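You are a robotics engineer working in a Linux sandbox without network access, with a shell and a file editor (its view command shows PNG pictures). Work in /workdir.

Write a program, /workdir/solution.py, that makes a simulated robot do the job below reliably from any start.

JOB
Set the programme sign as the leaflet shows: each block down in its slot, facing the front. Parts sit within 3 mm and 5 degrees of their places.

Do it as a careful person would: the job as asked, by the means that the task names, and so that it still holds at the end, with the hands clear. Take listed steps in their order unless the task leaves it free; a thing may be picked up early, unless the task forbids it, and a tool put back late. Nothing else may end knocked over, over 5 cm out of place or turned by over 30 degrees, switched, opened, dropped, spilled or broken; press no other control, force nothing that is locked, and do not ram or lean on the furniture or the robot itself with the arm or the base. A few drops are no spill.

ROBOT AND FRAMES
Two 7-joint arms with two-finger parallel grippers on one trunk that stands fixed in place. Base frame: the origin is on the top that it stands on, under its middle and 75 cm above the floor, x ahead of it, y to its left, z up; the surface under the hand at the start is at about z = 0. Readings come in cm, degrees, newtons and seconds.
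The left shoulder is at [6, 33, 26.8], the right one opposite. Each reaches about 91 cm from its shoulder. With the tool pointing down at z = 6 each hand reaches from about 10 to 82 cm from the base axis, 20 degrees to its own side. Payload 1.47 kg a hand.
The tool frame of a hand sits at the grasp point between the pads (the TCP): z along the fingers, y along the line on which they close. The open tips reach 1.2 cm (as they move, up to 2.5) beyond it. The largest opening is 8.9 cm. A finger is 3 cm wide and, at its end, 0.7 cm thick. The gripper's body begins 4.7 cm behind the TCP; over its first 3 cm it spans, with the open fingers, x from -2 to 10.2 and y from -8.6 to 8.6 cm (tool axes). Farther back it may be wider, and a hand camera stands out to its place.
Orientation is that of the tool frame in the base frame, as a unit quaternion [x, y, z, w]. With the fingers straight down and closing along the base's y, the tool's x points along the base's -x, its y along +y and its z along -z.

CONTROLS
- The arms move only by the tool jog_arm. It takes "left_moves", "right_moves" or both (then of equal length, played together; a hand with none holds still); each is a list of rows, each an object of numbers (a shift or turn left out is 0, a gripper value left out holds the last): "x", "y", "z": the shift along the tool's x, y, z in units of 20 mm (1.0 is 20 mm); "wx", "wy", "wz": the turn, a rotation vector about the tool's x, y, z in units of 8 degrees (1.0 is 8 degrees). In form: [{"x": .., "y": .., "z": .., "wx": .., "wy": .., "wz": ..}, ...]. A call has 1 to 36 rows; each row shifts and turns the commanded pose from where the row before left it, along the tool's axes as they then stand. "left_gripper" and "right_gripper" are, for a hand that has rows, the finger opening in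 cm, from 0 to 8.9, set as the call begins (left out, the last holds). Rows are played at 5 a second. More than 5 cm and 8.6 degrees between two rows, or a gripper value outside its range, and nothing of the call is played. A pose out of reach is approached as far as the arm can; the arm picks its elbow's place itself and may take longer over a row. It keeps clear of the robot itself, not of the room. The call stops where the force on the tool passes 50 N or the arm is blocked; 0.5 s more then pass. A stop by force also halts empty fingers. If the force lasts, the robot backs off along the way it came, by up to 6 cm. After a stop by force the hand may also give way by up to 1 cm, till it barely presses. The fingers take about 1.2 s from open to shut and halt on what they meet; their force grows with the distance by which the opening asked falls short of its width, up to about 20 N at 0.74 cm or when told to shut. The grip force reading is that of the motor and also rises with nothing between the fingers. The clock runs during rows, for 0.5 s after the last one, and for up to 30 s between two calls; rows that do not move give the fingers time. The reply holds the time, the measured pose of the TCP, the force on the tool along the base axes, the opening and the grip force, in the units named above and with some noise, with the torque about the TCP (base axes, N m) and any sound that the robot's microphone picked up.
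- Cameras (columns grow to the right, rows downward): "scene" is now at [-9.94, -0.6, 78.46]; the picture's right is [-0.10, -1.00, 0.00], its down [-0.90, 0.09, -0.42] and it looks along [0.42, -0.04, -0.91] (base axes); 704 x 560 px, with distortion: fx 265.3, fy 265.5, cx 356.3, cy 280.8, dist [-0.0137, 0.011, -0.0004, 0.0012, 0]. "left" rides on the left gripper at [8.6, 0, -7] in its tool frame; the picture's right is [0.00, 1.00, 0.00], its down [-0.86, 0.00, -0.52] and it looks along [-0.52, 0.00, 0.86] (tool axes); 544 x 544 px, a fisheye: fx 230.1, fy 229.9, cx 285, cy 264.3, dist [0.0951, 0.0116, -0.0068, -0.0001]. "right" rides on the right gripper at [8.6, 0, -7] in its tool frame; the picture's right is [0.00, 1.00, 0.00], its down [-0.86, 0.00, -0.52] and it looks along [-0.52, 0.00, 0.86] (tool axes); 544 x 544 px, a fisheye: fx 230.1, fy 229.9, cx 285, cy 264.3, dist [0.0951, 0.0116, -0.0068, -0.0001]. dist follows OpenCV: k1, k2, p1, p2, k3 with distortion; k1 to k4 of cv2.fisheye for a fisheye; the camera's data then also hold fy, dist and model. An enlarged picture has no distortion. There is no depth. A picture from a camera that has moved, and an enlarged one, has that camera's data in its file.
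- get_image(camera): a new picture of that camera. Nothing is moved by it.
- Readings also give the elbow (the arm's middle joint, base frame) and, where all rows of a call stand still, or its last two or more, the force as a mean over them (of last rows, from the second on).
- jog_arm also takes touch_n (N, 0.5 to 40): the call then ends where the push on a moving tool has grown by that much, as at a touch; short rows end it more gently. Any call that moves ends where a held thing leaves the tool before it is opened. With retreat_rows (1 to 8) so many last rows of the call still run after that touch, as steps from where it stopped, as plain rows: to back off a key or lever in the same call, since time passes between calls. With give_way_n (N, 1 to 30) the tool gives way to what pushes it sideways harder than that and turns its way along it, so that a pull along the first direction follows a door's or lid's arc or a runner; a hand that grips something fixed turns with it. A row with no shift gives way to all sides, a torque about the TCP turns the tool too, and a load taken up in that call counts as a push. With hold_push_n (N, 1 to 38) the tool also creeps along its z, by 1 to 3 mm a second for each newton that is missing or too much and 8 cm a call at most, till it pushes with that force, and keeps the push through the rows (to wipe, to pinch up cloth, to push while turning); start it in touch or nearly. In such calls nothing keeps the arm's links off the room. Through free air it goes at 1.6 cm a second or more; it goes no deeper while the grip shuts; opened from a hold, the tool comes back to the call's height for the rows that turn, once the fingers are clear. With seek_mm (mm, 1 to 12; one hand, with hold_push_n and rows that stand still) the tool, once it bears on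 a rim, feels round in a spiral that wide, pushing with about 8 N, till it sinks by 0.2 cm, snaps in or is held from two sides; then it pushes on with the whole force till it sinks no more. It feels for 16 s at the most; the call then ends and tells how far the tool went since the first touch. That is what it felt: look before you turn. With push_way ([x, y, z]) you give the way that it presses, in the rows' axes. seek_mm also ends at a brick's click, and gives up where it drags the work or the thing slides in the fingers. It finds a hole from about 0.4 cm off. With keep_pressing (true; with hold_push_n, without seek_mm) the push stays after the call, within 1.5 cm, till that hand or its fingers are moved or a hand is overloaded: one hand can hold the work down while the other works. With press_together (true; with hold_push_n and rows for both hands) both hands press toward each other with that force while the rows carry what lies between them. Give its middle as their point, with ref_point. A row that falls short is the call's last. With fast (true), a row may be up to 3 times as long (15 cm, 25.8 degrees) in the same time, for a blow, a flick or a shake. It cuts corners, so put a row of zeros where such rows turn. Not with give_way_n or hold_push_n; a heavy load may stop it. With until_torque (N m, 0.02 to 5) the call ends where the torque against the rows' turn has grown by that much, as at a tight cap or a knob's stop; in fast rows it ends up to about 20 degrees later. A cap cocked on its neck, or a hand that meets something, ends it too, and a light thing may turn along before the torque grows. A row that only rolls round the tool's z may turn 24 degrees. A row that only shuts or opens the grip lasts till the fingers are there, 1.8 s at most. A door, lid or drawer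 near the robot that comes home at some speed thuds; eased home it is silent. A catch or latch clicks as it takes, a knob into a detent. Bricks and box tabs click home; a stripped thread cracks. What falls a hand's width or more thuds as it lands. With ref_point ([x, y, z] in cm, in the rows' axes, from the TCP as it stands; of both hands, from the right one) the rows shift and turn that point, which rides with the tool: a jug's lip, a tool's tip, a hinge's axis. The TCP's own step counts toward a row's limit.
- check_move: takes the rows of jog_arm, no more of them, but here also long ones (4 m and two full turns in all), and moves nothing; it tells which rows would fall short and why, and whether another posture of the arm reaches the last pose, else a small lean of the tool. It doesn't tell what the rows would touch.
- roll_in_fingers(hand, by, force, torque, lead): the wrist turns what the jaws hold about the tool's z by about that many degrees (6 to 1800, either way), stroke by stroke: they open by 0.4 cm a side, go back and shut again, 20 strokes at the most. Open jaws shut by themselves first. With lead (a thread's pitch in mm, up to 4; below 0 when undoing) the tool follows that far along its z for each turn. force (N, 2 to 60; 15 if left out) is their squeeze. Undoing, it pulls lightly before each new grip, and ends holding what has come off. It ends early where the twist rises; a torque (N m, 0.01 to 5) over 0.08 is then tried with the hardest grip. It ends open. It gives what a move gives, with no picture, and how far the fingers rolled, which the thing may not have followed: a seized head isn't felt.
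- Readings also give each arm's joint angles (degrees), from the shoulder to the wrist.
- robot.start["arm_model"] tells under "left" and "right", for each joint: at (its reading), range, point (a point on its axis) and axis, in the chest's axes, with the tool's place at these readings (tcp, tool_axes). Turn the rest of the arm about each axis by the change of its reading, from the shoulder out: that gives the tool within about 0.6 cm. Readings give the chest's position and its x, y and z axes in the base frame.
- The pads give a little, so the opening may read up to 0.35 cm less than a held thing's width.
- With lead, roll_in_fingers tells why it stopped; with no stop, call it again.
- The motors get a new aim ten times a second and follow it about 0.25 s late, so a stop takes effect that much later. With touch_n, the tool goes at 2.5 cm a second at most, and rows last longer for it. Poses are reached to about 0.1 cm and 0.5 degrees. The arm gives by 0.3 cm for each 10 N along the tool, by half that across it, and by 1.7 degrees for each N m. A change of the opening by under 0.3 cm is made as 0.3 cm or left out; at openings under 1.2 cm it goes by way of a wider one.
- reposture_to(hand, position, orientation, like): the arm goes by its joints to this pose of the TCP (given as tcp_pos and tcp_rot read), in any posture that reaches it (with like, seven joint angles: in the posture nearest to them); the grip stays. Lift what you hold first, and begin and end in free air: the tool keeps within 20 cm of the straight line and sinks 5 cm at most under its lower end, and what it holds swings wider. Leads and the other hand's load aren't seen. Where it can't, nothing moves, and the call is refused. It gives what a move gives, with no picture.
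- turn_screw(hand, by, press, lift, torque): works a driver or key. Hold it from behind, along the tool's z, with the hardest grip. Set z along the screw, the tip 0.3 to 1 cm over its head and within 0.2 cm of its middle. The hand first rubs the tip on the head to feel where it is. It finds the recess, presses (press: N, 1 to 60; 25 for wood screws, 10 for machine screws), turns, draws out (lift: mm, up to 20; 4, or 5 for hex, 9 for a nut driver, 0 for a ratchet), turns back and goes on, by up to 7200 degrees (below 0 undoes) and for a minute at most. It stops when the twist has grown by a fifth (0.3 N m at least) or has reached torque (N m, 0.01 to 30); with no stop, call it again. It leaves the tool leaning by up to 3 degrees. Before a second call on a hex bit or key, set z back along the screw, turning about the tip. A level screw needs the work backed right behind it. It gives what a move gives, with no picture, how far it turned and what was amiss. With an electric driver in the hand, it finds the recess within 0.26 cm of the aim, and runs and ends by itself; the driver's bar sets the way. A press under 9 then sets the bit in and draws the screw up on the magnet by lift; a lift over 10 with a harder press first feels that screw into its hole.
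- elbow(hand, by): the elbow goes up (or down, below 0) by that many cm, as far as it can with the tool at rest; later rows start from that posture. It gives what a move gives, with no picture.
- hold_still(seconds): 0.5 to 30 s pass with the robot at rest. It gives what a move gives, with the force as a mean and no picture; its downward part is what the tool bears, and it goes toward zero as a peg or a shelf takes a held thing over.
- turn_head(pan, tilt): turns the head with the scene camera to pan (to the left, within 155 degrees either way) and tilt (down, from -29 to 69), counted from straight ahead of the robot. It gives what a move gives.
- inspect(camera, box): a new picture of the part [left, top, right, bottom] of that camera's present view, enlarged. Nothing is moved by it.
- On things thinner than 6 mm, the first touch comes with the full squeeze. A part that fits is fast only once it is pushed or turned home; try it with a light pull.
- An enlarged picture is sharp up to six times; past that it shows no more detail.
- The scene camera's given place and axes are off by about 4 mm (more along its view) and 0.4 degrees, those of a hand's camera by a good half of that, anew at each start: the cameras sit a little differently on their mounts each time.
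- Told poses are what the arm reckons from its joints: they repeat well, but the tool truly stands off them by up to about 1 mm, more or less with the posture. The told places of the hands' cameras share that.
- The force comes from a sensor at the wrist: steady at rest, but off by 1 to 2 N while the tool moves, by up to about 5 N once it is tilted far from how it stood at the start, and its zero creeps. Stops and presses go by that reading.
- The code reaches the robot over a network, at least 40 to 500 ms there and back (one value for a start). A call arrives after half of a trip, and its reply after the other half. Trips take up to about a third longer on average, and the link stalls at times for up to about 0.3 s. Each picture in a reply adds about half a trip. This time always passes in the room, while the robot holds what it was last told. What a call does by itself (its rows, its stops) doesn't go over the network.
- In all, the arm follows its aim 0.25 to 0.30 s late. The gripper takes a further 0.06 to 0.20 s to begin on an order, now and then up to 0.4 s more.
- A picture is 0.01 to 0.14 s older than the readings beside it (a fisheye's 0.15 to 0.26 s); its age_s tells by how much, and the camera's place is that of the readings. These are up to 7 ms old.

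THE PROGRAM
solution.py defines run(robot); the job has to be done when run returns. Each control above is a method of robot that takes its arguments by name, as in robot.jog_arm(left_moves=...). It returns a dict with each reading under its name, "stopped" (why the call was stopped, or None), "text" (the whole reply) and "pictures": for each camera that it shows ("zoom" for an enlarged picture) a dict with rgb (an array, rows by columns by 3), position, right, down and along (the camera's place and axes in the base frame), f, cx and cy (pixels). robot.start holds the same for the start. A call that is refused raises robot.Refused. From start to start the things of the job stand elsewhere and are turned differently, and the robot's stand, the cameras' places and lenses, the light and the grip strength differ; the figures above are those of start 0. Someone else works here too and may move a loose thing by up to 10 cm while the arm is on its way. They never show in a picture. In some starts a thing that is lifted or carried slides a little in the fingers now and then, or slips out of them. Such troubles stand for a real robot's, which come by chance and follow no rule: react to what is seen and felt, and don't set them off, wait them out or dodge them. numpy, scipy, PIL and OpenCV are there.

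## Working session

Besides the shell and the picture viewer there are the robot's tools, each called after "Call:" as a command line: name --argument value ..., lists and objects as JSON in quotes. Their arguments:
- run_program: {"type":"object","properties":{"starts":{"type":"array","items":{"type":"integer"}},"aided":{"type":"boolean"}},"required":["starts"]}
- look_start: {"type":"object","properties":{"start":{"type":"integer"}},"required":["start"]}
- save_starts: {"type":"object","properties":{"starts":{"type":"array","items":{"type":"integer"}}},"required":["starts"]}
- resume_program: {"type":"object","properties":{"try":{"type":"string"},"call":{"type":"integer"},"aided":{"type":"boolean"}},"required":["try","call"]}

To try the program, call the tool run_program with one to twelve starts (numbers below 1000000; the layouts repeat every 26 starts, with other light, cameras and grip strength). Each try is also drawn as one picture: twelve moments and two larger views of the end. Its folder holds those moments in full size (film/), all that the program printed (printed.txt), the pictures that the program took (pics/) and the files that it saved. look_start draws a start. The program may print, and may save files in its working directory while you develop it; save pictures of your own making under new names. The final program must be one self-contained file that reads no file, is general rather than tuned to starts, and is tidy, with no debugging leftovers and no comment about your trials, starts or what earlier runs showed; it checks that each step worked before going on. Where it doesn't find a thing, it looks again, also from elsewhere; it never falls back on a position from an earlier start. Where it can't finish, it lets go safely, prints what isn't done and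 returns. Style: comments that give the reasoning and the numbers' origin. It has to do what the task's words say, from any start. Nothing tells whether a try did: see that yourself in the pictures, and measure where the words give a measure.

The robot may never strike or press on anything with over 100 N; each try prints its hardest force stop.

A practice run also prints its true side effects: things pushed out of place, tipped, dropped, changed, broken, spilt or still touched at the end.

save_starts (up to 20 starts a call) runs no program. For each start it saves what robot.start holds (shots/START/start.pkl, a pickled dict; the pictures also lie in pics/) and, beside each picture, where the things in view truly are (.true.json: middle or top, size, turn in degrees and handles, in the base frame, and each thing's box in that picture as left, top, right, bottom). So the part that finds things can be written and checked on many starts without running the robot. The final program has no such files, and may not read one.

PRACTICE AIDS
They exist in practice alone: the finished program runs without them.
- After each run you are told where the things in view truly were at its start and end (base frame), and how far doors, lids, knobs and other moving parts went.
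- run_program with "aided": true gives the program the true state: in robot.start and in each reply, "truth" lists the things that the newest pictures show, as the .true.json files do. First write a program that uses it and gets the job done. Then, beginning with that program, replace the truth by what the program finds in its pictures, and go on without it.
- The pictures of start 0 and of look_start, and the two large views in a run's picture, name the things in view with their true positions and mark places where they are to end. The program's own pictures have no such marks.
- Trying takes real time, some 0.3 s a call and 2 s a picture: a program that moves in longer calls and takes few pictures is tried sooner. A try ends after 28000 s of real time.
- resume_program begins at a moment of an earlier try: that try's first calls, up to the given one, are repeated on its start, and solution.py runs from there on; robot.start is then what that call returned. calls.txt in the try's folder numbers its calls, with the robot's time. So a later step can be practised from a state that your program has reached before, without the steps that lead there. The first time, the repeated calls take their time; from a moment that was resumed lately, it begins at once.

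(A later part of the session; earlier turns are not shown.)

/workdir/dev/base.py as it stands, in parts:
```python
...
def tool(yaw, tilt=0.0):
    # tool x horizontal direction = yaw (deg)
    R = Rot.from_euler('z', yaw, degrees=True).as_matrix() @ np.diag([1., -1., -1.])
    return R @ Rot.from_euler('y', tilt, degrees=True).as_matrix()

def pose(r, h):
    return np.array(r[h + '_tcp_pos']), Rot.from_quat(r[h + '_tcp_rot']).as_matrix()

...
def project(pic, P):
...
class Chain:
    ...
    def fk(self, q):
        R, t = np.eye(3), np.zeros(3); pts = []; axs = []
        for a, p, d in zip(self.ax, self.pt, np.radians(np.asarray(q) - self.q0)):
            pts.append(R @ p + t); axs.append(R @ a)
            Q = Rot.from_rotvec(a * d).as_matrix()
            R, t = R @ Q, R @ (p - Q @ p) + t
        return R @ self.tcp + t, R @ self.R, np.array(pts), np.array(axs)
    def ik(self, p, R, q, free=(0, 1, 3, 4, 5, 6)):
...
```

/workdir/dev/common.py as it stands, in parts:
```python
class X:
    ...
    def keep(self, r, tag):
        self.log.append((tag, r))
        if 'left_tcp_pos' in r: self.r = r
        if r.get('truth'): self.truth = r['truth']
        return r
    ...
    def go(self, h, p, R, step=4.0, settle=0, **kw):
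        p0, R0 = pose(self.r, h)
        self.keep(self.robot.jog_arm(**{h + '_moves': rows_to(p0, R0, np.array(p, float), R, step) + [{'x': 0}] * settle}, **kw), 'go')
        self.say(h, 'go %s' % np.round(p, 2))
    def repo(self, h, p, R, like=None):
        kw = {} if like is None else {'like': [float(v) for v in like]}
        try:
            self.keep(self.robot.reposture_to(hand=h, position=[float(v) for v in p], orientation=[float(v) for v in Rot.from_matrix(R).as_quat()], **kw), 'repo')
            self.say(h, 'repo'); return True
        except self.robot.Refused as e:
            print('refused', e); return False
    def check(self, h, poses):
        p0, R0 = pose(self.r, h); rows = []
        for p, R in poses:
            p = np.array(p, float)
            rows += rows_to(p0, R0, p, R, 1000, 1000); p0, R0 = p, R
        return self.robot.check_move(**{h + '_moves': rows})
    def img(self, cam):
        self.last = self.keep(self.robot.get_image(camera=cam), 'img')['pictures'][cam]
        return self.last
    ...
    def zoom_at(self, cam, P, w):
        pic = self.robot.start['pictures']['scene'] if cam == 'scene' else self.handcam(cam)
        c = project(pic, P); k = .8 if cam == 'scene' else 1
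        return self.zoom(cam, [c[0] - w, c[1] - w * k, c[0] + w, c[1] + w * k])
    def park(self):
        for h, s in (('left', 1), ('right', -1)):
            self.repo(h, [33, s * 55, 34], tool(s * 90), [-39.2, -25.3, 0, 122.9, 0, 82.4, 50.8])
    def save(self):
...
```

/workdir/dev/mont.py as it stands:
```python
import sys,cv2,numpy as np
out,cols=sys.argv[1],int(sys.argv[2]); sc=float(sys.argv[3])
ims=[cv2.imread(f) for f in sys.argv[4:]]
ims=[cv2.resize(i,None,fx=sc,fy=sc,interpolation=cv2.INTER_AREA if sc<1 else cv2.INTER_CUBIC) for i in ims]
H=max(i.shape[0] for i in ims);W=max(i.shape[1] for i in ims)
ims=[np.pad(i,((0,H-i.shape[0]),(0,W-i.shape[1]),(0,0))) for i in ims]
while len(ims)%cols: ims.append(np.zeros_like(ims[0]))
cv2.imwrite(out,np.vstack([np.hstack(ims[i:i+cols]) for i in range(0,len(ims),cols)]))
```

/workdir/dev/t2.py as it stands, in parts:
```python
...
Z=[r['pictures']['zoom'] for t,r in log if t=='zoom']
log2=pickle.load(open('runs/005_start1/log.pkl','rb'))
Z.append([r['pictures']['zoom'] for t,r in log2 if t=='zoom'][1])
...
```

View /workdir/dev/a.png

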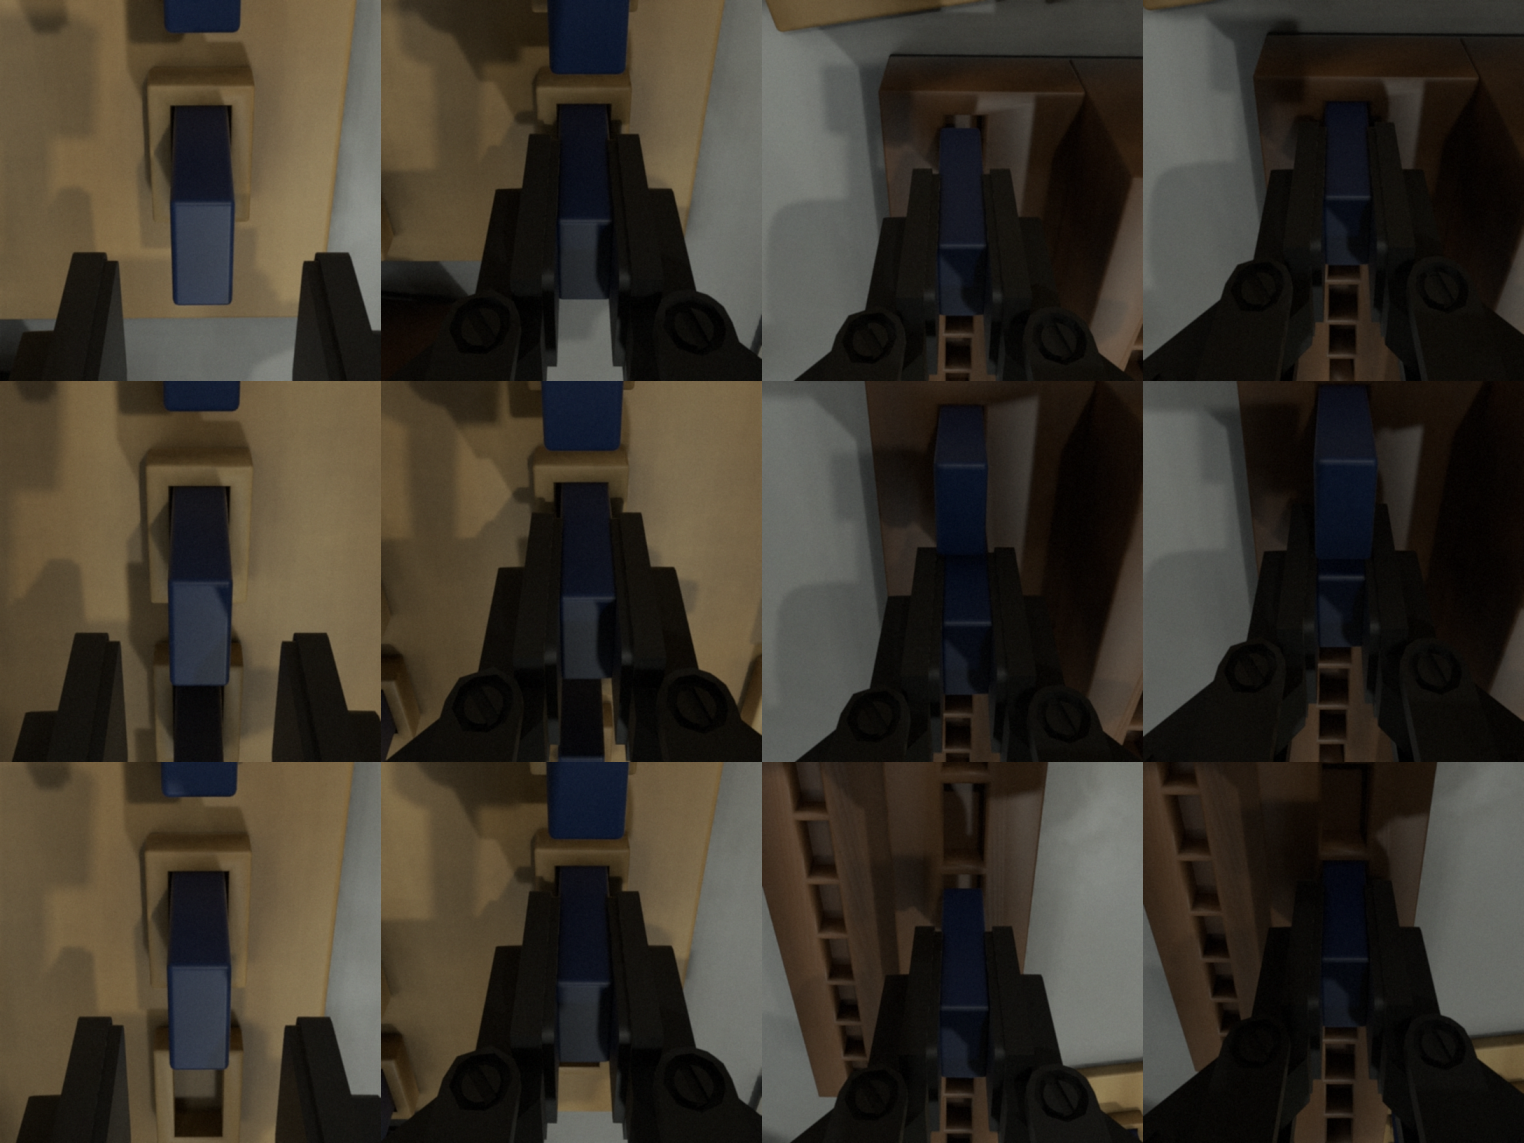

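```bash
cd /workdir; cat dev/base.py dev/common.py > solution.py; cat >> solution.py <<'E'

def short(t):
    import re
    if 'every row' in t: return 'OK'
    m = re.search(r'short by ([\d.]+) cm and ([\d.]+)', t)
    return ('B' if 'body' in t else 'A' if 'other arm' in t else 'J' if 'joint' in t else '?' + t) + m.group(1) + ('*' if 'another posture' in t else '')

def run(robot):
    x = X(robot)
    x.park()
    ch = {h: Chain(robot.start, h) for h in ('left', 'right')}
    for q in ([-90, -5, 0, 100, 0, 85, 0], [-65, -5, 0, 100, 0, 85, 0], [0, -5, 0, 100, 0, 85, 0], [45, -45, -55, 120, -35, 90, 0], [90, -45, -70, 120, -40, 85, 0], [120, -30, -120, 110, -25, 70, 0]):
        for h in ('left', 'right'):
            p, R = ch[h].fk(q)[:2]
            x.repo(h, p, R, q)
        x.img('scene')
    x.park()
    for own, opp, s in (('left', 'right', 1), ('right', 'left', -1)):
        x.repo(own, *ch[own].fk([-90, -5, 0, 100, 0, 85, 0])[:2], [-90, -5, 0, 100, 0, 85, 0])
        q, e = ch[opp].ik(np.array([26, 0, 20.]), tool(s * 90), [60, 0, 0, 130, 0, 50, 30])
        x.repo(opp, [26, 0, 20], tool(s * 90), q)
        x.go(opp, [26, 0, 20], tool(s * 90), settle=5, **{opp + '_gripper': 2.6})
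        for px in (16.5, 19):
            for py in (23, 28, 33, 38, 43):
                out = []
                for yaw, tilt in ((s * 90, 0), (s * 90, 20), (s * 90, 40), (0, 0), (0, -15)):
                    R = tool(yaw, -tilt)
                    out.append(short(x.check(opp, [([26, s * py, 16], R), ([px, s * py, 9], R), ([px, s * py, 5.5], R)])['text']))
                print('opp', opp, px, py, out, file=x.out)
        x.park()
        q, e = ch[own].ik(np.array([32, s * 33, 16.]), tool(s * 90), [0, 0, 0, 130, 0, 50, 90])
        x.repo(own, [32, s * 33, 16], tool(0), q)
        for px in (16.5, 19):
            for py in (23, 28, 33, 38, 43):
                out = []
                for yaw, tilt in ((s * 90, 25), (s * 90, 45), (-s * 90, 25), (-s * 90, 45), (0, -15), (0, -25), (s * 179, 35)):
                    R = tool(yaw, -tilt)
                    out.append(short(x.check(own, [([28, s * py, 12], R), ([px, s * py, 9], R), ([px, s * py, 5.5], R)])['text']))
                print('own', own, px, py, out, file=x.out)
        x.park()
    print(tool(90, -20)[:, 2], tool(90, -20)[:, 0], file=x.out)
E
```

```text
(no output)
```

Call:
run_program --starts '[24]'

```text
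start 24: the program ran to its end; ended at 87 s after 278 calls; force stops 0; side effects: none; picture: runs/009_start24/film.png
truly, at the start (base frame, cm): stepped sign stand middle [24.4, -5.3, 3.4], turned -92.0 degrees; letter t block middle [16.6, 19.7, 3.2], turned -91.0 degrees; letter a block middle [17.3, -36.0, 3.2], turned -87.0 degrees; letter l block middle [24.3, 34.1, 3.2], turned -91.0 degrees; letter k block middle [16.7, 31.3, 3.2], turned -91.0 degrees; letter s block middle [31.7, 25.3, 3.2], turned -91.0 degrees; number nine block middle [25.3, -44.3, 3.2], turned -87.0 degrees; colon block middle [17.6, -41.8, 3.2], turned -87.0 degrees; number three block middle [26.3, -27.1, 3.2], turned 89.0 degrees; number zero block middle [32.3, -35.3, 3.2], turned -87.0 degrees; letter t block middle [31.6, 19.5, 3.2], turned -91.0 degrees; letter e block middle [24.2, 28.3, 3.2], turned -91.0 degrees; letter a block middle [17.1, -30.2, 3.2], turned -87.0 degrees; number one block middle [32.1, -29.5, 3.2], turned -87.0 degrees; number one block middle [32.6, -41.1, 3.2], turned -87.0 degrees; colon block middle [24.0, 16.7, 3.2], turned -91.0 degrees
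truly, at the end (base frame, cm): stepped sign stand middle [24.4, -5.3, 3.4], turned -92.0 degrees; letter t block middle [16.6, 19.7, 3.2], turned -91.0 degrees; letter a block middle [17.3, -36.0, 3.2], turned -87.0 degrees; letter l block middle [24.3, 34.1, 3.2], turned -91.0 degrees; letter k block middle [16.7, 31.3, 3.2], turned -91.0 degrees; letter s block middle [31.7, 25.3, 3.2], turned -91.0 degrees; number nine block middle [25.3, -44.3, 3.2], turned -87.0 degrees; colon block middle [17.6, -41.8, 3.2], turned -87.0 degrees; number three block middle [26.3, -27.1, 3.2], turned 89.0 degrees; number zero block middle [32.3, -35.3, 3.2], turned -87.0 degrees; letter t block middle [31.6, 19.5, 3.2], turned -91.0 degrees; letter e block middle [24.2, 28.3, 3.2], turned -91.0 degrees; letter a block middle [17.1, -30.2, 3.2], turned -87.0 degrees; number one block middle [32.1, -29.5, 3.2], turned -87.0 degrees; number one block middle [32.6, -41.1, 3.2], turned -87.0 degrees; colon block middle [24.0, 16.7, 3.2], turned -91.0 degrees
```

```bash
cd /workdir; grep -v "^repo\|^go" runs/009_start24/out.txt; grep refused runs/009_start24/printed.txt; python3 - <<'E'
import cv2,glob,numpy as np
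f=sorted(glob.glob('runs/009_start24/pics/*scene.png'))[1:]
ims=[cv2.imread(x)[100:460] for x in f]
cv2.imwrite('dev/a.png',np.vstack([np.hstack(ims[i:i+2]) for i in (0,2,4)]))
E
```

```text
opp right 16.5 23 ['A3.2*', 'A10.1', '?right hand would fall short: row 1, 2, 3 (row 1: the arm is stretched; short by 3.4 cm and 6.0 degrees; no clear posture reaches the last pose from here; it does with the tool turned by [21.0, 16.0, -14.0] degrees about the base axes)3.4', 'A3.2*', 'A10.6']
opp right 16.5 28 ['A9.7', '?right hand would fall short: row 1, 2, 3 (row 1: the arm is stretched; short by 1.6 cm and 1.0 degrees; no clear posture reaches the last pose from here; it does with the tool turned by [21.0, 20.0, -7.0] degrees about the base axes)1.6', '?right hand would fall short: row 1, 2, 3 (row 1: the arm is stretched; short by 6.8 cm and 10.0 degrees; no clear posture reaches the last pose from here)6.8', 'A10.2', 'A2.8']
opp right 16.5 33 ['A11.3', '?right hand would fall short: row 1, 2, 3 (row 1: the arm is stretched; short by 5.7 cm and 4.0 degrees; no clear posture reaches the last pose from here)5.7', '?right hand would fall short: row 1, 2, 3 (row 1: the arm is stretched; short by 10.6 cm and 12.0 degrees; no clear posture reaches the last pose from here)10.6', 'A11.2', 'A6.6']
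opp right 16.5 38 ['?right hand would fall short: row 1, 2, 3 (row 1: the arm is stretched; short by 3.0 cm and 0.0 degrees; no clear posture reaches the last pose from here)3.0', '?right hand would fall short: row 1, 2, 3 (row 1: the arm is stretched; short by 10.2 cm and 5.0 degrees; no clear posture reaches the last pose from here)10.2', '?right hand would fall short: row 1, 2, 3 (row 1: the arm is stretched; short by 14.6 cm and 15.0 degrees; no clear posture reaches the last pose from here)14.6', '?right hand would fall short: row 1, 2, 3 (row 1: the arm is stretched; short by 3.0 cm and 7.0 degrees; no clear posture reaches the last pose from here; it does with the tool turned by [21.0, 21.0, 0.0] degrees about the base axes)3.0', 'A11.4']
opp right 16.5 43 ['?right hand would fall short: row 1, 2, 3 (row 1: the arm is stretched; short by 8.1 cm and 0.0 degrees; no clear posture reaches the last pose from here)8.1', '?right hand would fall short: row 1, 2, 3 (row 1: the arm is stretched; short by 14.4 cm and 6.0 degrees; no clear posture reaches the last pose from here)14.4', '?right hand would fall short: row 1, 2, 3 (row 1: the arm is stretched; short by 18.8 cm and 17.0 degrees; no clear posture reaches the last pose from here)18.8', '?right hand would fall short: row 1, 2, 3 (row 1: the arm is stretched; short by 8.1 cm and 16.0 degrees; no clear posture reaches the last pose from here)8.1', 'A16.0']
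opp right 19 23 ['OK', 'A7.9', '?right hand would fall short: row 1, 2, 3 (row 1: the arm is stretched; short by 3.4 cm and 6.0 degrees; no clear posture reaches the last pose from here; it does with the tool turned by [21.0, 16.0, -14.0] degrees about the base axes)3.4', 'OK', 'A8.7*']
opp right 19 28 ['A7.4', '?right hand would fall short: row 1, 2, 3 (row 1: the arm is stretched; short by 1.6 cm and 1.0 degrees; no clear posture reaches the last pose from here; it does with the tool turned by [21.0, 20.0, -7.0] degrees about the base axes)1.6', '?right hand would fall short: row 1, 2, 3 (row 1: the arm is stretched; short by 6.8 cm and 10.0 degrees; no clear posture reaches the last pose from here)6.8', 'A8.0', 'A2.8']
opp right 19 33 ['A9.3', '?right hand would fall short: row 1, 2, 3 (row 1: the arm is stretched; short by 5.7 cm and 4.0 degrees; no clear posture reaches the last pose from here)5.7', '?right hand would fall short: row 1, 2, 3 (row 1: the arm is stretched; short by 10.6 cm and 12.0 degrees; no clear posture reaches the last pose from here)10.6', 'A9.3', 'A6.6']
opp right 19 38 ['?right hand would fall short: row 1, 2, 3 (row 1: the arm is stretched; short by 3.0 cm and 0.0 degrees; no clear posture reaches the last pose from here; it does with the tool turned by [21.0, 21.0, 0.0] degrees about the base axes)3.0', '?right hand would fall short: row 1, 2, 3 (row 1: the arm is stretched; short by 10.2 cm and 5.0 degrees; no clear posture reaches the last pose from here)10.2', '?right hand would fall short: row 1, 2, 3 (row 1: the arm is stretched; short by 14.6 cm and 15.0 degrees; no clear posture reaches the last pose from here)14.6', '?right hand would fall short: row 1, 2, 3 (row 1: the arm is stretched; short by 3.0 cm and 7.0 degrees; no clear posture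 reaches the last pose from here; it does with the tool turned by [21.0, 21.0, 0.0] degrees about the base axes)3.0', 'A11.4']
opp right 19 43 ['?right hand would fall short: row 1, 2, 3 (row 1: the arm is stretched; short by 8.1 cm and 0.0 degrees; no clear posture reaches the last pose from here)8.1', '?right hand would fall short: row 1, 2, 3 (row 1: the arm is stretched; short by 14.4 cm and 6.0 degrees; no clear posture reaches the last pose from here)14.4', '?right hand would fall short: row 1, 2, 3 (row 1: the arm is stretched; short by 18.8 cm and 17.0 degrees; no clear posture reaches the last pose from here)18.8', '?right hand would fall short: row 1, 2, 3 (row 1: the arm is stretched; short by 8.1 cm and 16.0 degrees; no clear posture reaches the last pose from here)8.1', 'A16.0']
own left 16.5 23 ['J5.9', 'J5.1', 'OK', 'OK', 'J7.0*', 'J12.0', 'J4.9']
own left 16.5 28 ['B5.3', 'B5.7', 'B2.2', 'B1.9', 'J9.9', 'J1.5', 'J3.2']
own left 16.5 33 ['B5.3', 'B4.3', 'B5.1', 'B3.8', 'J10.9', 'J1.5', 'J2.3']
own left 16.5 38 ['B2.2', 'B2.0', 'B5.6', 'B5.7', 'J10.1', 'J1.4', 'J2.4']
own left 16.5 43 ['OK', 'OK', 'J4.6', 'B4.0', 'J7.6', 'J0.6', 'J2.3']
own left 19 23 ['J3.5*', 'B3.0', 'OK', 'OK', 'J4.8*', 'J9.6', 'J4.9']
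own left 19 28 ['B2.8', 'B3.3', 'OK', 'OK', 'J7.9', 'J1.5', 'J3.2']
own left 19 33 ['B3.0', 'B1.8', 'B2.5', 'B1.5', 'J8.5', 'J1.5', 'J2.3']
own left 19 38 ['OK', 'OK', 'B3.1', 'B3.3', 'J7.8', 'J1.4', 'J2.4']
own left 19 43 ['OK', 'OK', 'J3.1*', 'B1.8', 'J5.4*', 'J0.6', 'J2.3']
opp left 16.5 23 ['A2.7*', 'A9.8', '?left hand would fall short: row 1, 2, 3 (row 1: the arm is stretched; short by 3.2 cm and 5.0 degrees; no clear posture reaches the last pose from here; it does with the tool turned by [-21.0, 16.0, 14.0] degrees about the base axes)3.2', 'A2.7*', 'A10.1']
opp left 16.5 28 ['A9.3', '?left hand would fall short: row 1, 2, 3 (row 1: the arm is stretched; short by 1.6 cm and 1.0 degrees; no clear posture reaches the last pose from here; it does with the tool turned by [-21.0, 20.0, 7.0] degrees about the base axes)1.6', '?left hand would fall short: row 1, 2, 3 (row 1: the arm is stretched; short by 6.8 cm and 10.0 degrees; no clear posture reaches the last pose from here)6.8', 'A10.0', 'A2.5']
opp left 16.5 33 ['A11.1', '?left hand would fall short: row 1, 2, 3 (row 1: the arm is stretched; short by 5.7 cm and 4.0 degrees; no clear posture reaches the last pose from here)5.7', '?left hand would fall short: row 1, 2, 3 (row 1: the arm is stretched; short by 10.6 cm and 12.0 degrees; no clear posture reaches the last pose from here)10.6', 'A11.2', 'A5.9']
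opp left 16.5 38 ['?left hand would fall short: row 1, 2, 3 (row 1: the arm is stretched; short by 2.9 cm and 0.0 degrees; no clear posture reaches the last pose from here)2.9', '?left hand would fall short: row 1, 2, 3 (row 1: the arm is stretched; short by 10.0 cm and 5.0 degrees; no clear posture reaches the last pose from here)10.0', '?left hand would fall short: row 1, 2, 3 (row 1: the arm is stretched; short by 14.6 cm and 15.0 degrees; no clear posture reaches the last pose from here)14.6', '?left hand would fall short: row 1, 2, 3 (row 1: the arm is stretched; short by 2.9 cm and 6.0 degrees; no clear posture reaches the last pose from here; it does with the tool turned by [-21.0, 21.0, 0.0] degrees about the base axes)2.9', 'A10.7']
opp left 16.5 43 ['?left hand would fall short: row 1, 2, 3 (row 1: the arm is stretched; short by 8.0 cm and 0.0 degrees; no clear posture reaches the last pose from here)8.0', '?left hand would fall short: row 1, 2, 3 (row 1: the arm is stretched; short by 14.4 cm and 6.0 degrees; no clear posture reaches the last pose from here)14.4', '?left hand would fall short: row 1, 2, 3 (row 1: the arm is stretched; short by 18.7 cm and 17.0 degrees; no clear posture reaches the last pose from here)18.7', '?left hand would fall short: row 1, 2, 3 (row 1: the arm is stretched; short by 8.0 cm and 16.0 degrees; no clear posture reaches the last pose from here)8.0', 'A15.3']
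opp left 19 23 ['OK', 'A7.6', '?left hand would fall short: row 1, 2, 3 (row 1: the arm is stretched; short by 3.2 cm and 5.0 degrees; no clear posture reaches the last pose from here; it does with the tool turned by [-21.0, 16.0, 14.0] degrees about the base axes)3.2', 'OK', 'A8.0*']
opp left 19 28 ['A7.0', '?left hand would fall short: row 1, 2, 3 (row 1: the arm is stretched; short by 1.6 cm and 1.0 degrees; no clear posture reaches the last pose from here; it does with the tool turned by [-30.0, 0.0, 0.0] degrees about the base axes)1.6', '?left hand would fall short: row 1, 2, 3 (row 1: the arm is stretched; short by 6.8 cm and 10.0 degrees; no clear posture reaches the last pose from here)6.8', 'A7.7', 'A2.5']
opp left 19 33 ['A9.1', '?left hand would fall short: row 1, 2, 3 (row 1: the arm is stretched; short by 5.7 cm and 4.0 degrees; no clear posture reaches the last pose from here)5.7', '?left hand would fall short: row 1, 2, 3 (row 1: the arm is stretched; short by 10.6 cm and 12.0 degrees; no clear posture reaches the last pose from here)10.6', 'A9.1', 'A5.9']
opp left 19 38 ['?left hand would fall short: row 1, 2, 3 (row 1: the arm is stretched; short by 2.9 cm and 0.0 degrees; no clear posture reaches the last pose from here; it does with the tool turned by [-21.0, 21.0, 0.0] degrees about the base axes)2.9', '?left hand would fall short: row 1, 2, 3 (row 1: the arm is stretched; short by 10.0 cm and 5.0 degrees; no clear posture reaches the last pose from here)10.0', '?left hand would fall short: row 1, 2, 3 (row 1: the arm is stretched; short by 14.6 cm and 15.0 degrees; no clear posture reaches the last pose from here)14.6', '?left hand would fall short: row 1, 2, 3 (row 1: the arm is stretched; short by 2.9 cm and 6.0 degrees; no clear posture reaches the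 last pose from here; it does with the tool turned by [-21.0, 21.0, 0.0] degrees about the base axes)2.9', 'A10.7']
opp left 19 43 ['?left hand would fall short: row 1, 2, 3 (row 1: the arm is stretched; short by 8.0 cm and 0.0 degrees; no clear posture reaches the last pose from here)8.0', '?left hand would fall short: row 1, 2, 3 (row 1: the arm is stretched; short by 14.4 cm and 6.0 degrees; no clear posture reaches the last pose from here)14.4', '?left hand would fall short: row 1, 2, 3 (row 1: the arm is stretched; short by 18.7 cm and 17.0 degrees; no clear posture reaches the last pose from here)18.7', '?left hand would fall short: row 1, 2, 3 (row 1: the arm is stretched; short by 8.0 cm and 16.0 degrees; no clear posture reaches the last pose from here)8.0', 'A15.3']
own right 16.5 23 ['J5.8', 'J5.0', 'OK', 'OK', 'J6.9*', 'J12.0', 'J4.9']
own right 16.5 28 ['J4.5', 'B3.1', 'OK', 'OK', 'J9.9', 'J1.5', 'J3.2']
own right 16.5 33 ['B3.3', 'B3.0', 'B3.2', 'B2.6', 'J10.8', 'J1.2', 'J2.3']
own right 16.5 38 ['OK', 'OK', 'J3.0', 'B3.3', 'J10.0', 'J1.4', 'J2.4']
own right 16.5 43 ['OK', 'OK', 'J4.5', 'J2.1', 'J7.5', 'J0.5', 'J2.2']
own right 19 23 ['J3.5*', 'B2.8*', 'OK', 'OK', 'J4.7*', 'J9.6', 'J4.9']
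own right 19 28 ['J2.2', 'B0.6', 'OK', 'OK', 'J7.7', 'J1.5', 'J3.2']
own right 19 33 ['B0.7', 'B0.5', 'B0.6', 'B1.5', 'J8.4', 'J1.2', 'J2.3']
own right 19 38 ['OK', 'OK', 'B0.4', 'B0.7', 'J7.8', 'J1.4', 'J2.4']
own right 19 43 ['OK', 'OK', 'J3.1*', 'J3.6*', 'J5.3*', 'J0.5', 'J2.2']
[-7.59437276e-17 -3.42020143e-01 -9.39692621e-01] [ 2.08653677e-16  9.39692621e-01 -3.42020143e-01]
```

View /workdir/dev/a.png

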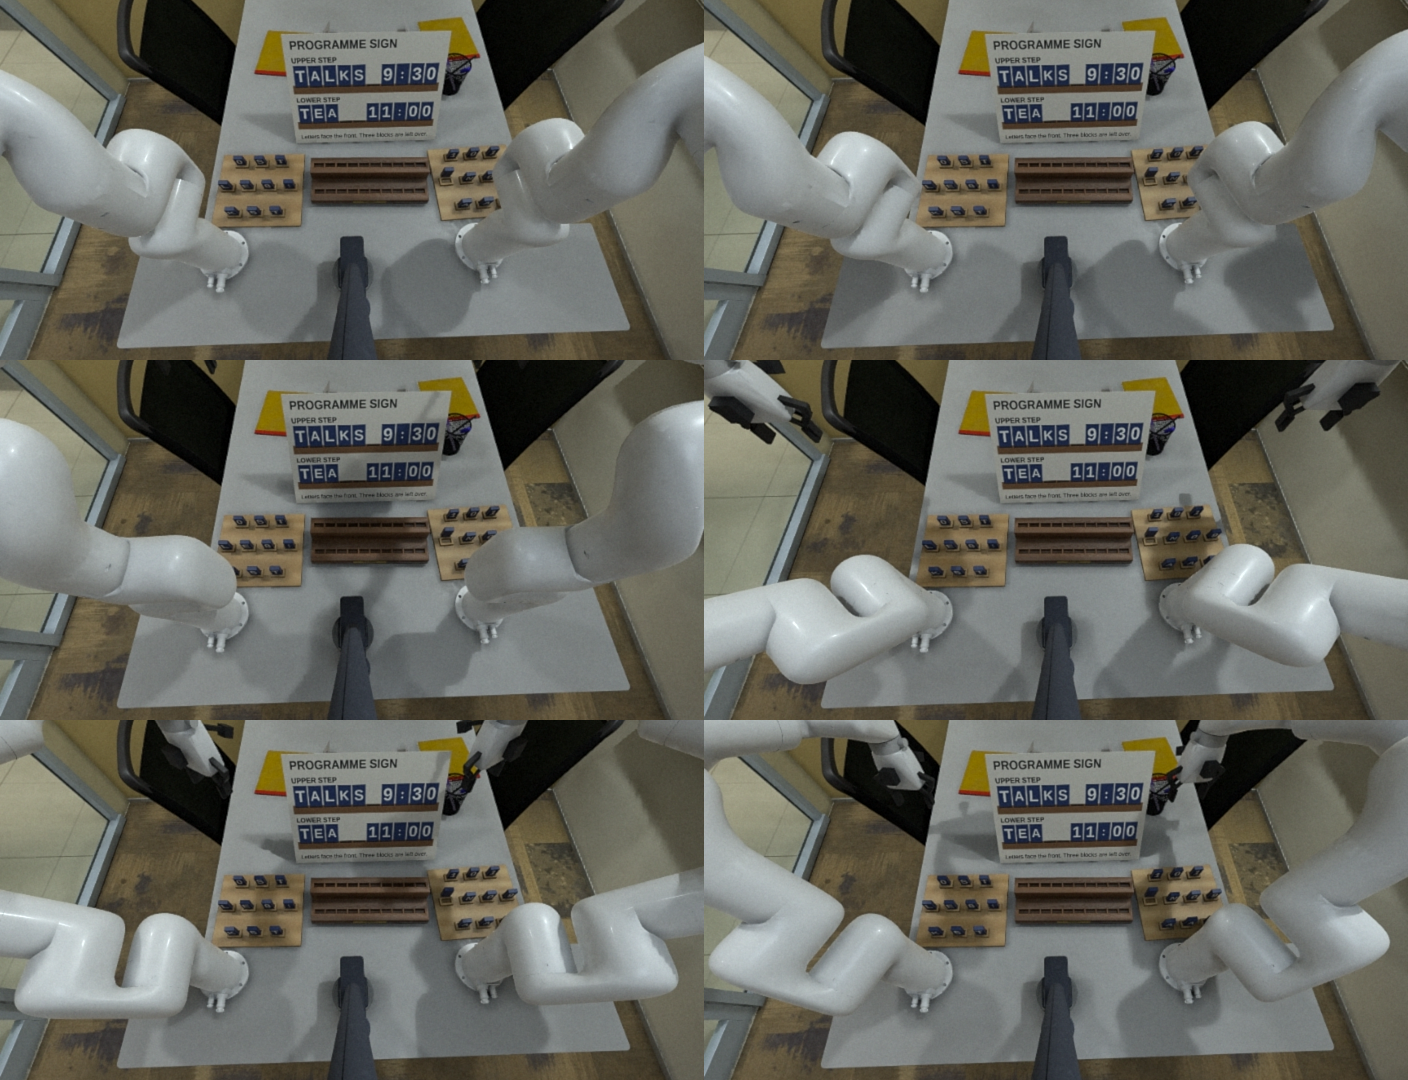

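```bash
cd /workdir; python3 - <<'E'
import re
s=open('dev/common.py').read()
s=s.replace("""        for h, s in (('left', 1), ('right', -1)):
            self.repo(h, [33, s * 55, 34], tool(s * 90), [-39.2, -25.3, 0, 122.9, 0, 82.4, 50.8])""","""        for h in hands:
            q = [75, -45, -70, 120, -40, 85, 0]
            self.repo(h, *Chain(self.robot.start, h).fk(q)[:2], q)""").replace("def park(self):","def park(self, hands=('left', 'right')):")
s+='''
def short(t):
    import re
    if 'every row' in t: return 'OK'
    m = re.search(r'short by ([\\d.]+) cm and ([\\d.]+)', t)
    j = re.search(r'joint ([\\d, ]+) at', t)
    return ('B' if 'body' in t else 'A' if 'other arm' in t else 'J' + j.group(1).replace(', ', '') + ':' if j else 'S' if 'stretched' in t else '?') + m.group(1) + ('*' if 'another posture' in t else '')
'''
open('dev/common.py','w').write(s)
E
cat dev/base.py dev/common.py > solution.py; cat >> solution.py <<'E'

def run(robot):
    x = X(robot)
    x.park()
    x.keep(robot.jog_arm(left_moves=[{'x': 0}] * 6, right_moves=[{'x': 0}] * 6, left_gripper=2.2, right_gripper=2.2), 'g')
    ch = {h: Chain(robot.start, h) for h in ('left', 'right')}
    own, opp, s = 'left', 'right', 1
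    q, e = ch[opp].ik(np.array([26, 0, 20.]), tool(s * 90), [60, 0, 0, 130, 0, 50, 30])
    x.repo(opp, [26, 0, 20], tool(s * 90), q)
    for park in ([90, -45, -70, 120, -40, 85, 0], [90, -90, -80, 80, -80, 85, 0]):
        x.repo(own, *ch[own].fk(park)[:2], park)
        for px in (16.5, 19, 22):
            for py in (23, 28, 33, 38, 43):
                out = []
                for yaw, tilt in ((90, 0), (90, 20), (90, 40), (90, 60), (0, 0), (0, -20), (180, 30)):
                    R = tool(yaw, tilt)
                    out.append(short(x.check(opp, [([26, s * py, 16], R), ([px, s * py, 9], R), ([px, s * py, 6], R)])['text']))
                print('opp', px, py, out, file=x.out)
        break
    x.park()
    q, e = ch[own].ik(np.array([32, s * 33, 16.]), tool(0), [0, 0, 0, 130, 0, 50, 0])
    x.repo(own, [32, s * 33, 16], tool(0), q)
    for px in (16.5, 19, 22):
        for py in (23, 28, 30.5, 33, 35.5, 38, 43):
            out = []
            for yaw, tilt in ((90, 20), (90, 40), (90, 60), (-90, 20), (-90, 40), (-90, 60), (0, -15), (0, -25), (179, 35), (179, 55), (-179, 45)):
                R = tool(yaw, tilt)
                out.append(short(x.check(own, [([32, 33, 16], tool(yaw * .6, tilt)), ([28, s * py, 12], R), ([px, s * py, 9], R), ([px, s * py, 6], R)])['text']))
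            print('own', px, py, out, file=x.out)
E
```

```text
(no output)
```

Call:
run_program --starts '[24]' --aided true

```text
start 24: the program ran to its end; ended at 37 s after 344 calls; force stops 0; side effects: none; picture: runs/010_start24/film.png
truly, at the start (base frame, cm): stepped sign stand middle [24.4, -5.3, 3.4], turned -92.0 degrees; letter t block middle [16.6, 19.7, 3.2], turned -91.0 degrees; letter a block middle [17.3, -36.0, 3.2], turned -87.0 degrees; letter l block middle [24.3, 34.1, 3.2], turned -91.0 degrees; letter k block middle [16.7, 31.3, 3.2], turned -91.0 degrees; letter s block middle [31.7, 25.3, 3.2], turned -91.0 degrees; number nine block middle [25.3, -44.3, 3.2], turned -87.0 degrees; colon block middle [17.6, -41.8, 3.2], turned -87.0 degrees; number three block middle [26.3, -27.1, 3.2], turned 89.0 degrees; number zero block middle [32.3, -35.3, 3.2], turned -87.0 degrees; letter t block middle [31.6, 19.5, 3.2], turned -91.0 degrees; letter e block middle [24.2, 28.3, 3.2], turned -91.0 degrees; letter a block middle [17.1, -30.2, 3.2], turned -87.0 degrees; number one block middle [32.1, -29.5, 3.2], turned -87.0 degrees; number one block middle [32.6, -41.1, 3.2], turned -87.0 degrees; colon block middle [24.0, 16.7, 3.2], turned -91.0 degrees
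truly, at the end (base frame, cm): stepped sign stand middle [24.4, -5.3, 3.4], turned -92.0 degrees; letter t block middle [16.6, 19.7, 3.2], turned -91.0 degrees; letter a block middle [17.3, -36.0, 3.2], turned -87.0 degrees; letter l block middle [24.3, 34.1, 3.2], turned -91.0 degrees; letter k block middle [16.7, 31.3, 3.2], turned -91.0 degrees; letter s block middle [31.7, 25.3, 3.2], turned -91.0 degrees; number nine block middle [25.3, -44.3, 3.2], turned -87.0 degrees; colon block middle [17.6, -41.8, 3.2], turned -87.0 degrees; number three block middle [26.3, -27.1, 3.2], turned 89.0 degrees; number zero block middle [32.3, -35.3, 3.2], turned -87.0 degrees; letter t block middle [31.6, 19.5, 3.2], turned -91.0 degrees; letter e block middle [24.2, 28.3, 3.2], turned -91.0 degrees; letter a block middle [17.1, -30.2, 3.2], turned -87.0 degrees; number one block middle [32.1, -29.5, 3.2], turned -87.0 degrees; number one block middle [32.6, -41.1, 3.2], turned -87.0 degrees; colon block middle [24.0, 16.7, 3.2], turned -91.0 degrees
```

```bash
cd /workdir; grep -v "^repo\|^go" runs/010_start24/out.txt | tr -d "',"; head -2 runs/010_start24/out.txt; grep refused runs/010_start24/printed.txt
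```

```text
opp 16.5 23 [OK OK OK OK OK OK OK]
opp 16.5 28 [B1.7 OK OK OK A1.0 OK A2.7]
opp 16.5 33 [B3.9 B3.8 B3.2 B2.3 A1.6 S1.0 S1.9]
opp 16.5 38 [S3.0 B3.3 B3.8 B4.0 S3.0 S6.7 S5.7]
opp 16.5 43 [S8.1 A2.8 A1.8 B2.1 S8.1 S11.9 S9.7]
opp 19 23 [OK OK OK OK OK OK OK]
opp 19 28 [OK OK OK OK OK OK OK]
opp 19 33 [B0.9 B0.8 B1.0 B1.6 OK S1.0* S1.9*]
opp 19 38 [S3.0* B2.9 B0.8 B0.9 S3.0 S6.7 S5.7]
opp 19 43 [S8.1 OK OK B0.4 S8.1 S11.9 S9.7]
opp 22 23 [OK OK OK OK OK OK OK]
opp 22 28 [OK OK OK OK OK OK OK]
opp 22 33 [OK OK OK OK OK S1.0* S1.9*]
opp 22 38 [S3.0 OK OK OK S3.0 S6.7 S5.7]
opp 22 43 [S8.1 OK OK OK S8.1 S11.9 S9.7]
own 16.5 23 [OK OK OK J24:5.3 J24:5.6 B1.6 OK OK B3.0* OK OK]
own 16.5 28 [J47:1.0* OK OK J24:4.7 B3.0 B3.1 OK OK B2.8* B0.7 B1.4]
own 16.5 30.5 [B2.0 B0.7 B0.5 J24:3.6 B3.2 B3.2 B0.5 B0.5 B0.7 B1.6 B0.9]
own 16.5 33 [B3.2 B2.7 B2.1 B3.2 B2.8 B2.4 B1.3 B0.4 B1.5 B1.7 B0.9]
own 16.5 35.5 [B3.3 B3.2 B3.2 B2.4 B1.2 B0.5 B0.5 B0.4 B0.7 B1.5 B0.9]
own 16.5 38 [J24:3.1 B3.1 B4.6 OK OK OK OK OK OK OK OK]
own 16.5 43 [J24:4.1 J24:3.6 B1.9 OK OK OK OK OK OK OK OK]
own 19 23 [OK OK OK J24:3.0* J24:3.2* OK OK OK OK OK OK]
own 19 28 [OK OK OK J24:2.3* B3.1 B0.6 OK OK OK OK OK]
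own 19 30.5 [OK OK OK J24:1.3 B0.7 B0.6 OK OK OK OK OK]
own 19 33 [B0.6 B1.5 B1.7 B0.6 B0.3 B1.6 OK OK OK OK OK]
own 19 35.5 [B0.7 B0.7 B0.7 OK OK OK OK OK OK OK OK]
own 19 38 [J24:1.0 B0.6 B2.1 OK OK OK OK OK OK OK OK]
own 19 43 [J24:2.0* J24:1.3* OK OK OK OK OK OK OK OK OK]
own 22 23 [OK OK OK J24:3.1* J4:0.6* OK OK OK OK OK OK]
own 22 28 [OK OK OK J24:1.8* OK OK OK OK OK OK OK]
own 22 30.5 [OK OK OK OK OK OK OK OK OK OK OK]
own 22 33 [OK OK OK OK OK OK OK OK OK OK OK]
own 22 35.5 [OK OK OK OK OK OK OK OK OK OK OK]
own 22 38 [OK OK OK OK OK OK OK OK OK OK OK]
own 22 43 [J24:2.0* B3.0* OK OK OK OK OK OK OK OK OK]
repo t 3.3 [45.64, 43.38, 24.43] [-2.2 -3.3 19.5] F [0.2, 0.0, 0.1] M [0.0, 0.02, 0.01] w 8.87 0.1 None {}
repo t 6.8 [45.65, -43.32, 24.42] [  2.   -3.5 -19.6] F [-0.1, -0.3, 0.1] M [0.03, -0.03, 0.0] w 8.87 0.1 None {}
```

```bash
cd /workdir; cat > dev/t4.py <<'E'
import sys; sys.path.insert(0,'dev')
from base import *
from scipy.optimize import least_squares
np.set_printoptions(precision=2,suppress=True)
log=pickle.load(open('runs/005_start1/log.pkl','rb'))
z=[r['pictures']['zoom'] for t,r in log if t=='zoom'][0]
px=np.array([[131,396],[588,412],[657,48],[102,34]])
def model(p,uv):
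    x,y,yaw,lean,W,H=p; a=np.radians(yaw); l=np.radians(lean)
    u=np.array([np.cos(a),np.sin(a),0]); v=np.array([-np.sin(a),np.cos(a),0])*np.sin(l)+[0,0,np.cos(l)]
    return np.array([x,y,.2])+uv[:,:1]*u+uv[:,1:]*v
def f(p): return (project(z,model(p,np.array([[-1,0],[1,0],[1,1],[-1,1]])*[p[4]/2,p[5]]))-px).ravel()
s=least_squares(f,[42,0,-90,30,36,28]); print(s.x,s.fun); p=s.x
print(model(p,np.array([[-1,0],[1,0],[1,1],[-1,1]])*[p[4]/2,p[5]]))
U,V=np.meshgrid(np.arange(-21,21,1/25),np.arange(31,-1,-1/25))
m=project(z,model(p,np.c_[U.ravel(),V.ravel()])).reshape(*U.shape,2).astype(np.float32)
im=cv2.remap(z['rgb'],m[...,0],m[...,1],cv2.INTER_CUBIC)[:,:,::-1].copy()
for k in range(0,31):
    y=int((31-k)*25); cv2.line(im,(0,y),(20,y),(0,255,0),1); cv2.putText(im,str(k),(22,y+4),0,.4,(0,255,0))
for k in range(-20,21):
    xx=int((k+21)*25); cv2.line(im,(xx,0),(xx,10),(0,255,0),1); cv2.putText(im,str(k),(xx-8,22),0,.3,(0,255,0))
cv2.imwrite('dev/a.png',im)
E
python3 dev/t4.py; python3 dev/mont.py dev/b.png 2 1.2 $(ls runs/008_start1/pics/*left.png | sed -n '3p;12p'); fc-list | grep -i "bold" | head -5
```

```text
[ 44.27  -0.97 -89.1   30.74  42.45  30.26] [ 0.68  0.19  0.55 -0.14 -0.47  0.7  -0.54 -0.75]
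[[ 43.94  20.26   0.2 ]
 [ 44.61 -22.19   0.2 ]
 [ 60.07 -21.95  26.21]
 [ 59.4   20.5   26.21]]bash: fc-list: command not found
```

View /workdir/dev/a.png

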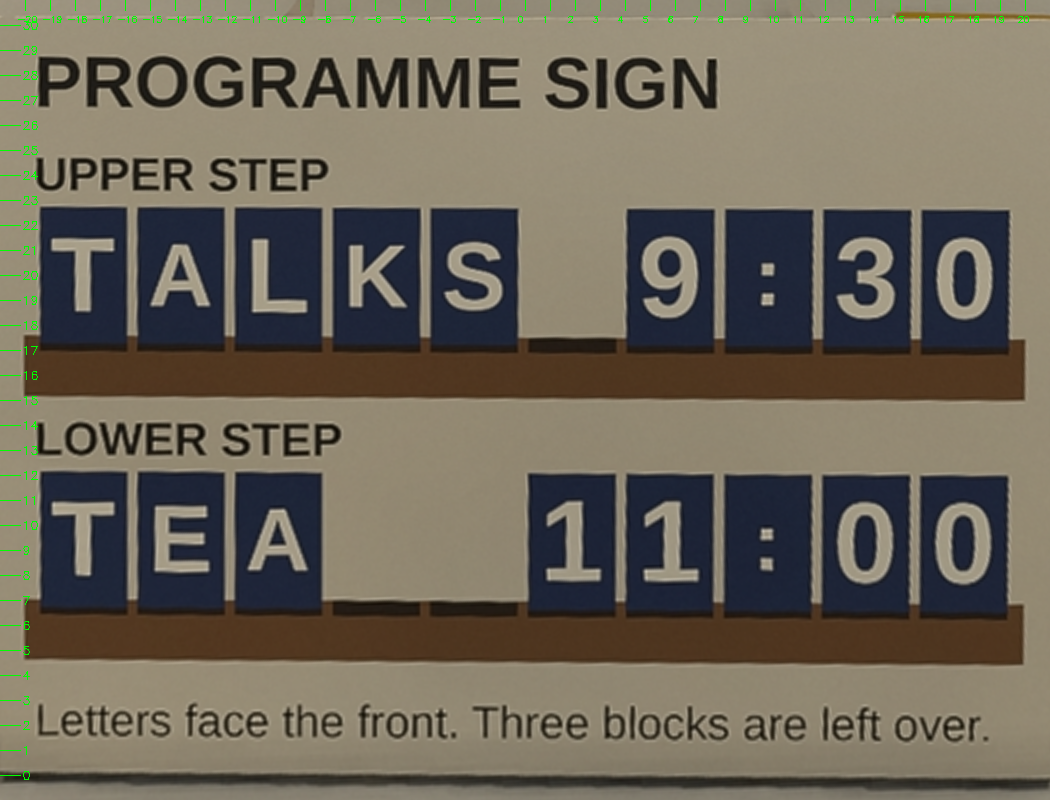

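View /workdir/dev/b.png

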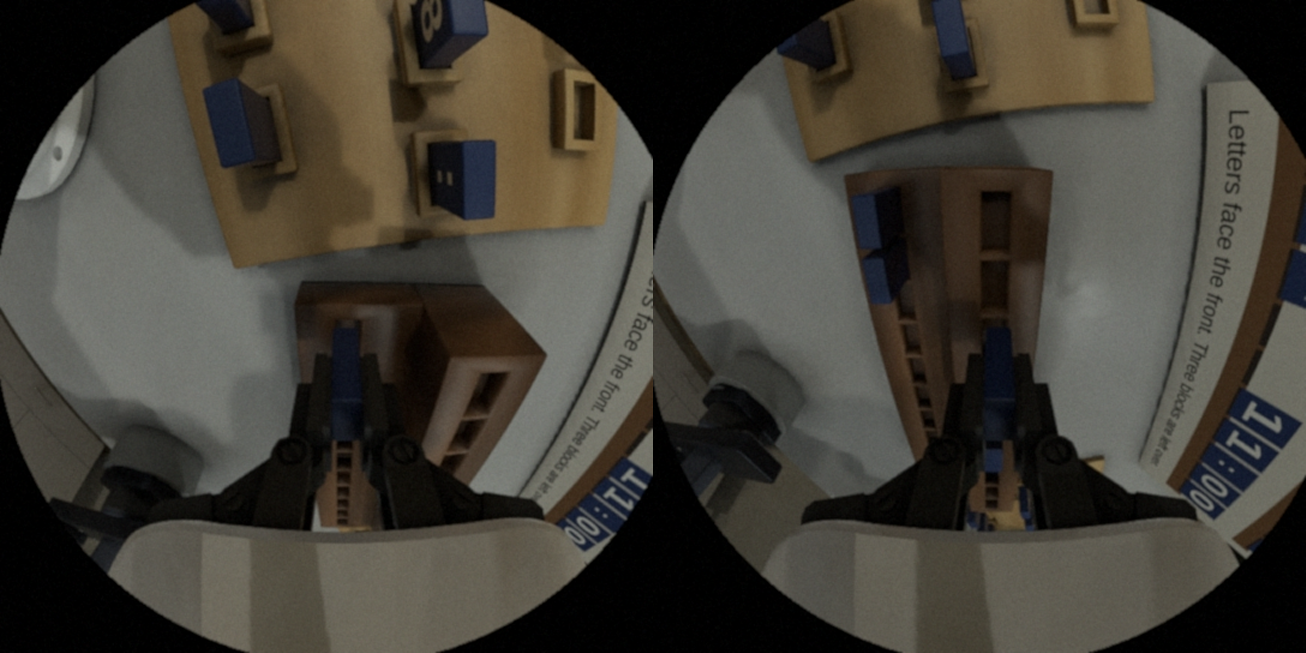

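```bash
cd /workdir; cat >> dev/common.py <<'E'

def natural(ch, h, p, R):
    s = 1 if h == 'left' else -1
    az = np.degrees(np.arctan2(p[1] - s * 33, p[0] - 6))
    yaw = np.degrees(np.arctan2(R[1, 0], R[0, 0]))
    return ch.ik(np.array(p, float), R, [-s * az, -20, 0, 130, 0, 60, ((yaw - az + 180) % 360 - 180) * s])[0]
E
cat dev/base.py dev/common.py > solution.py; cat >> solution.py <<'E'

def run(robot):
    x = X(robot)
    ch = {h: Chain(robot.start, h) for h in ('left', 'right')}
    q = [75, -45, -68, 112, -41, 92, 0]
    def park(h): x.repo(h, *ch[h].fk(q)[:2], q)
    park('left'); park('right')
    x.img('scene')
    T = x.truth; S = T[0]; c = np.array(S['centre']); c[2] = 0
    B = {h: [t for t in T if 'block' in t['name'] and s * (t['centre'][1] - c[1]) > 0] for h, s in (('left', 1), ('right', -1))}
    k = robot.start['pictures']['scene']['f'] / 300
    for h in B:
        P = np.array([t['centre'] for t in B[h]]); x.zoom_at('scene', (P.min(0) + P.max(0)) / 2, 62 * k)
    x.zoom_at('scene', S['centre'], 85 * k)
    x.zoom_at('scene', [51, c[1], 14], 115 * k)
    for h in B:
        x.go(h, *pose(x.r, h), settle=4, **{h + '_gripper': 2.4})
        for d in (0, 90, 180, 270):
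            R = tool(S['yaw'] + d); p = c + [0, 0, 17] - 3 * R[:, 0]
            qq = natural(ch[h], h, p, R)
            if abs(qq[6]) < 168 and x.repo(h, p, R, qq):
                x.keep(robot.hold_still(seconds=.5), 'hold')
                x.img(h)
        bs = [t for t in B[h] if np.hypot(t['centre'][0] - 6, abs(t['centre'][1]) - 33) > 20]
        bs.sort(key=lambda t: -abs(np.sin(np.radians(t['yaw'] + 90))))
        for t, d in zip((bs[0], bs[-1]), (0, 180)):
            R = tool(t['yaw'] + d); p = np.array(t['centre']); p[2] = 20
            if x.repo(h, p, R, natural(ch[h], h, p, R)):
                p[2] = 11
                x.go(h, p, R, settle=2)
                x.img(h); x.zoom_at(h, t['centre'], 60)
                p[2] = 22
                x.go(h, p, R)
        park(h)
    pickle.dump([('start', robot.start)] + x.log, open('log.pkl', 'wb'))
E
```

```text
(no output)
```

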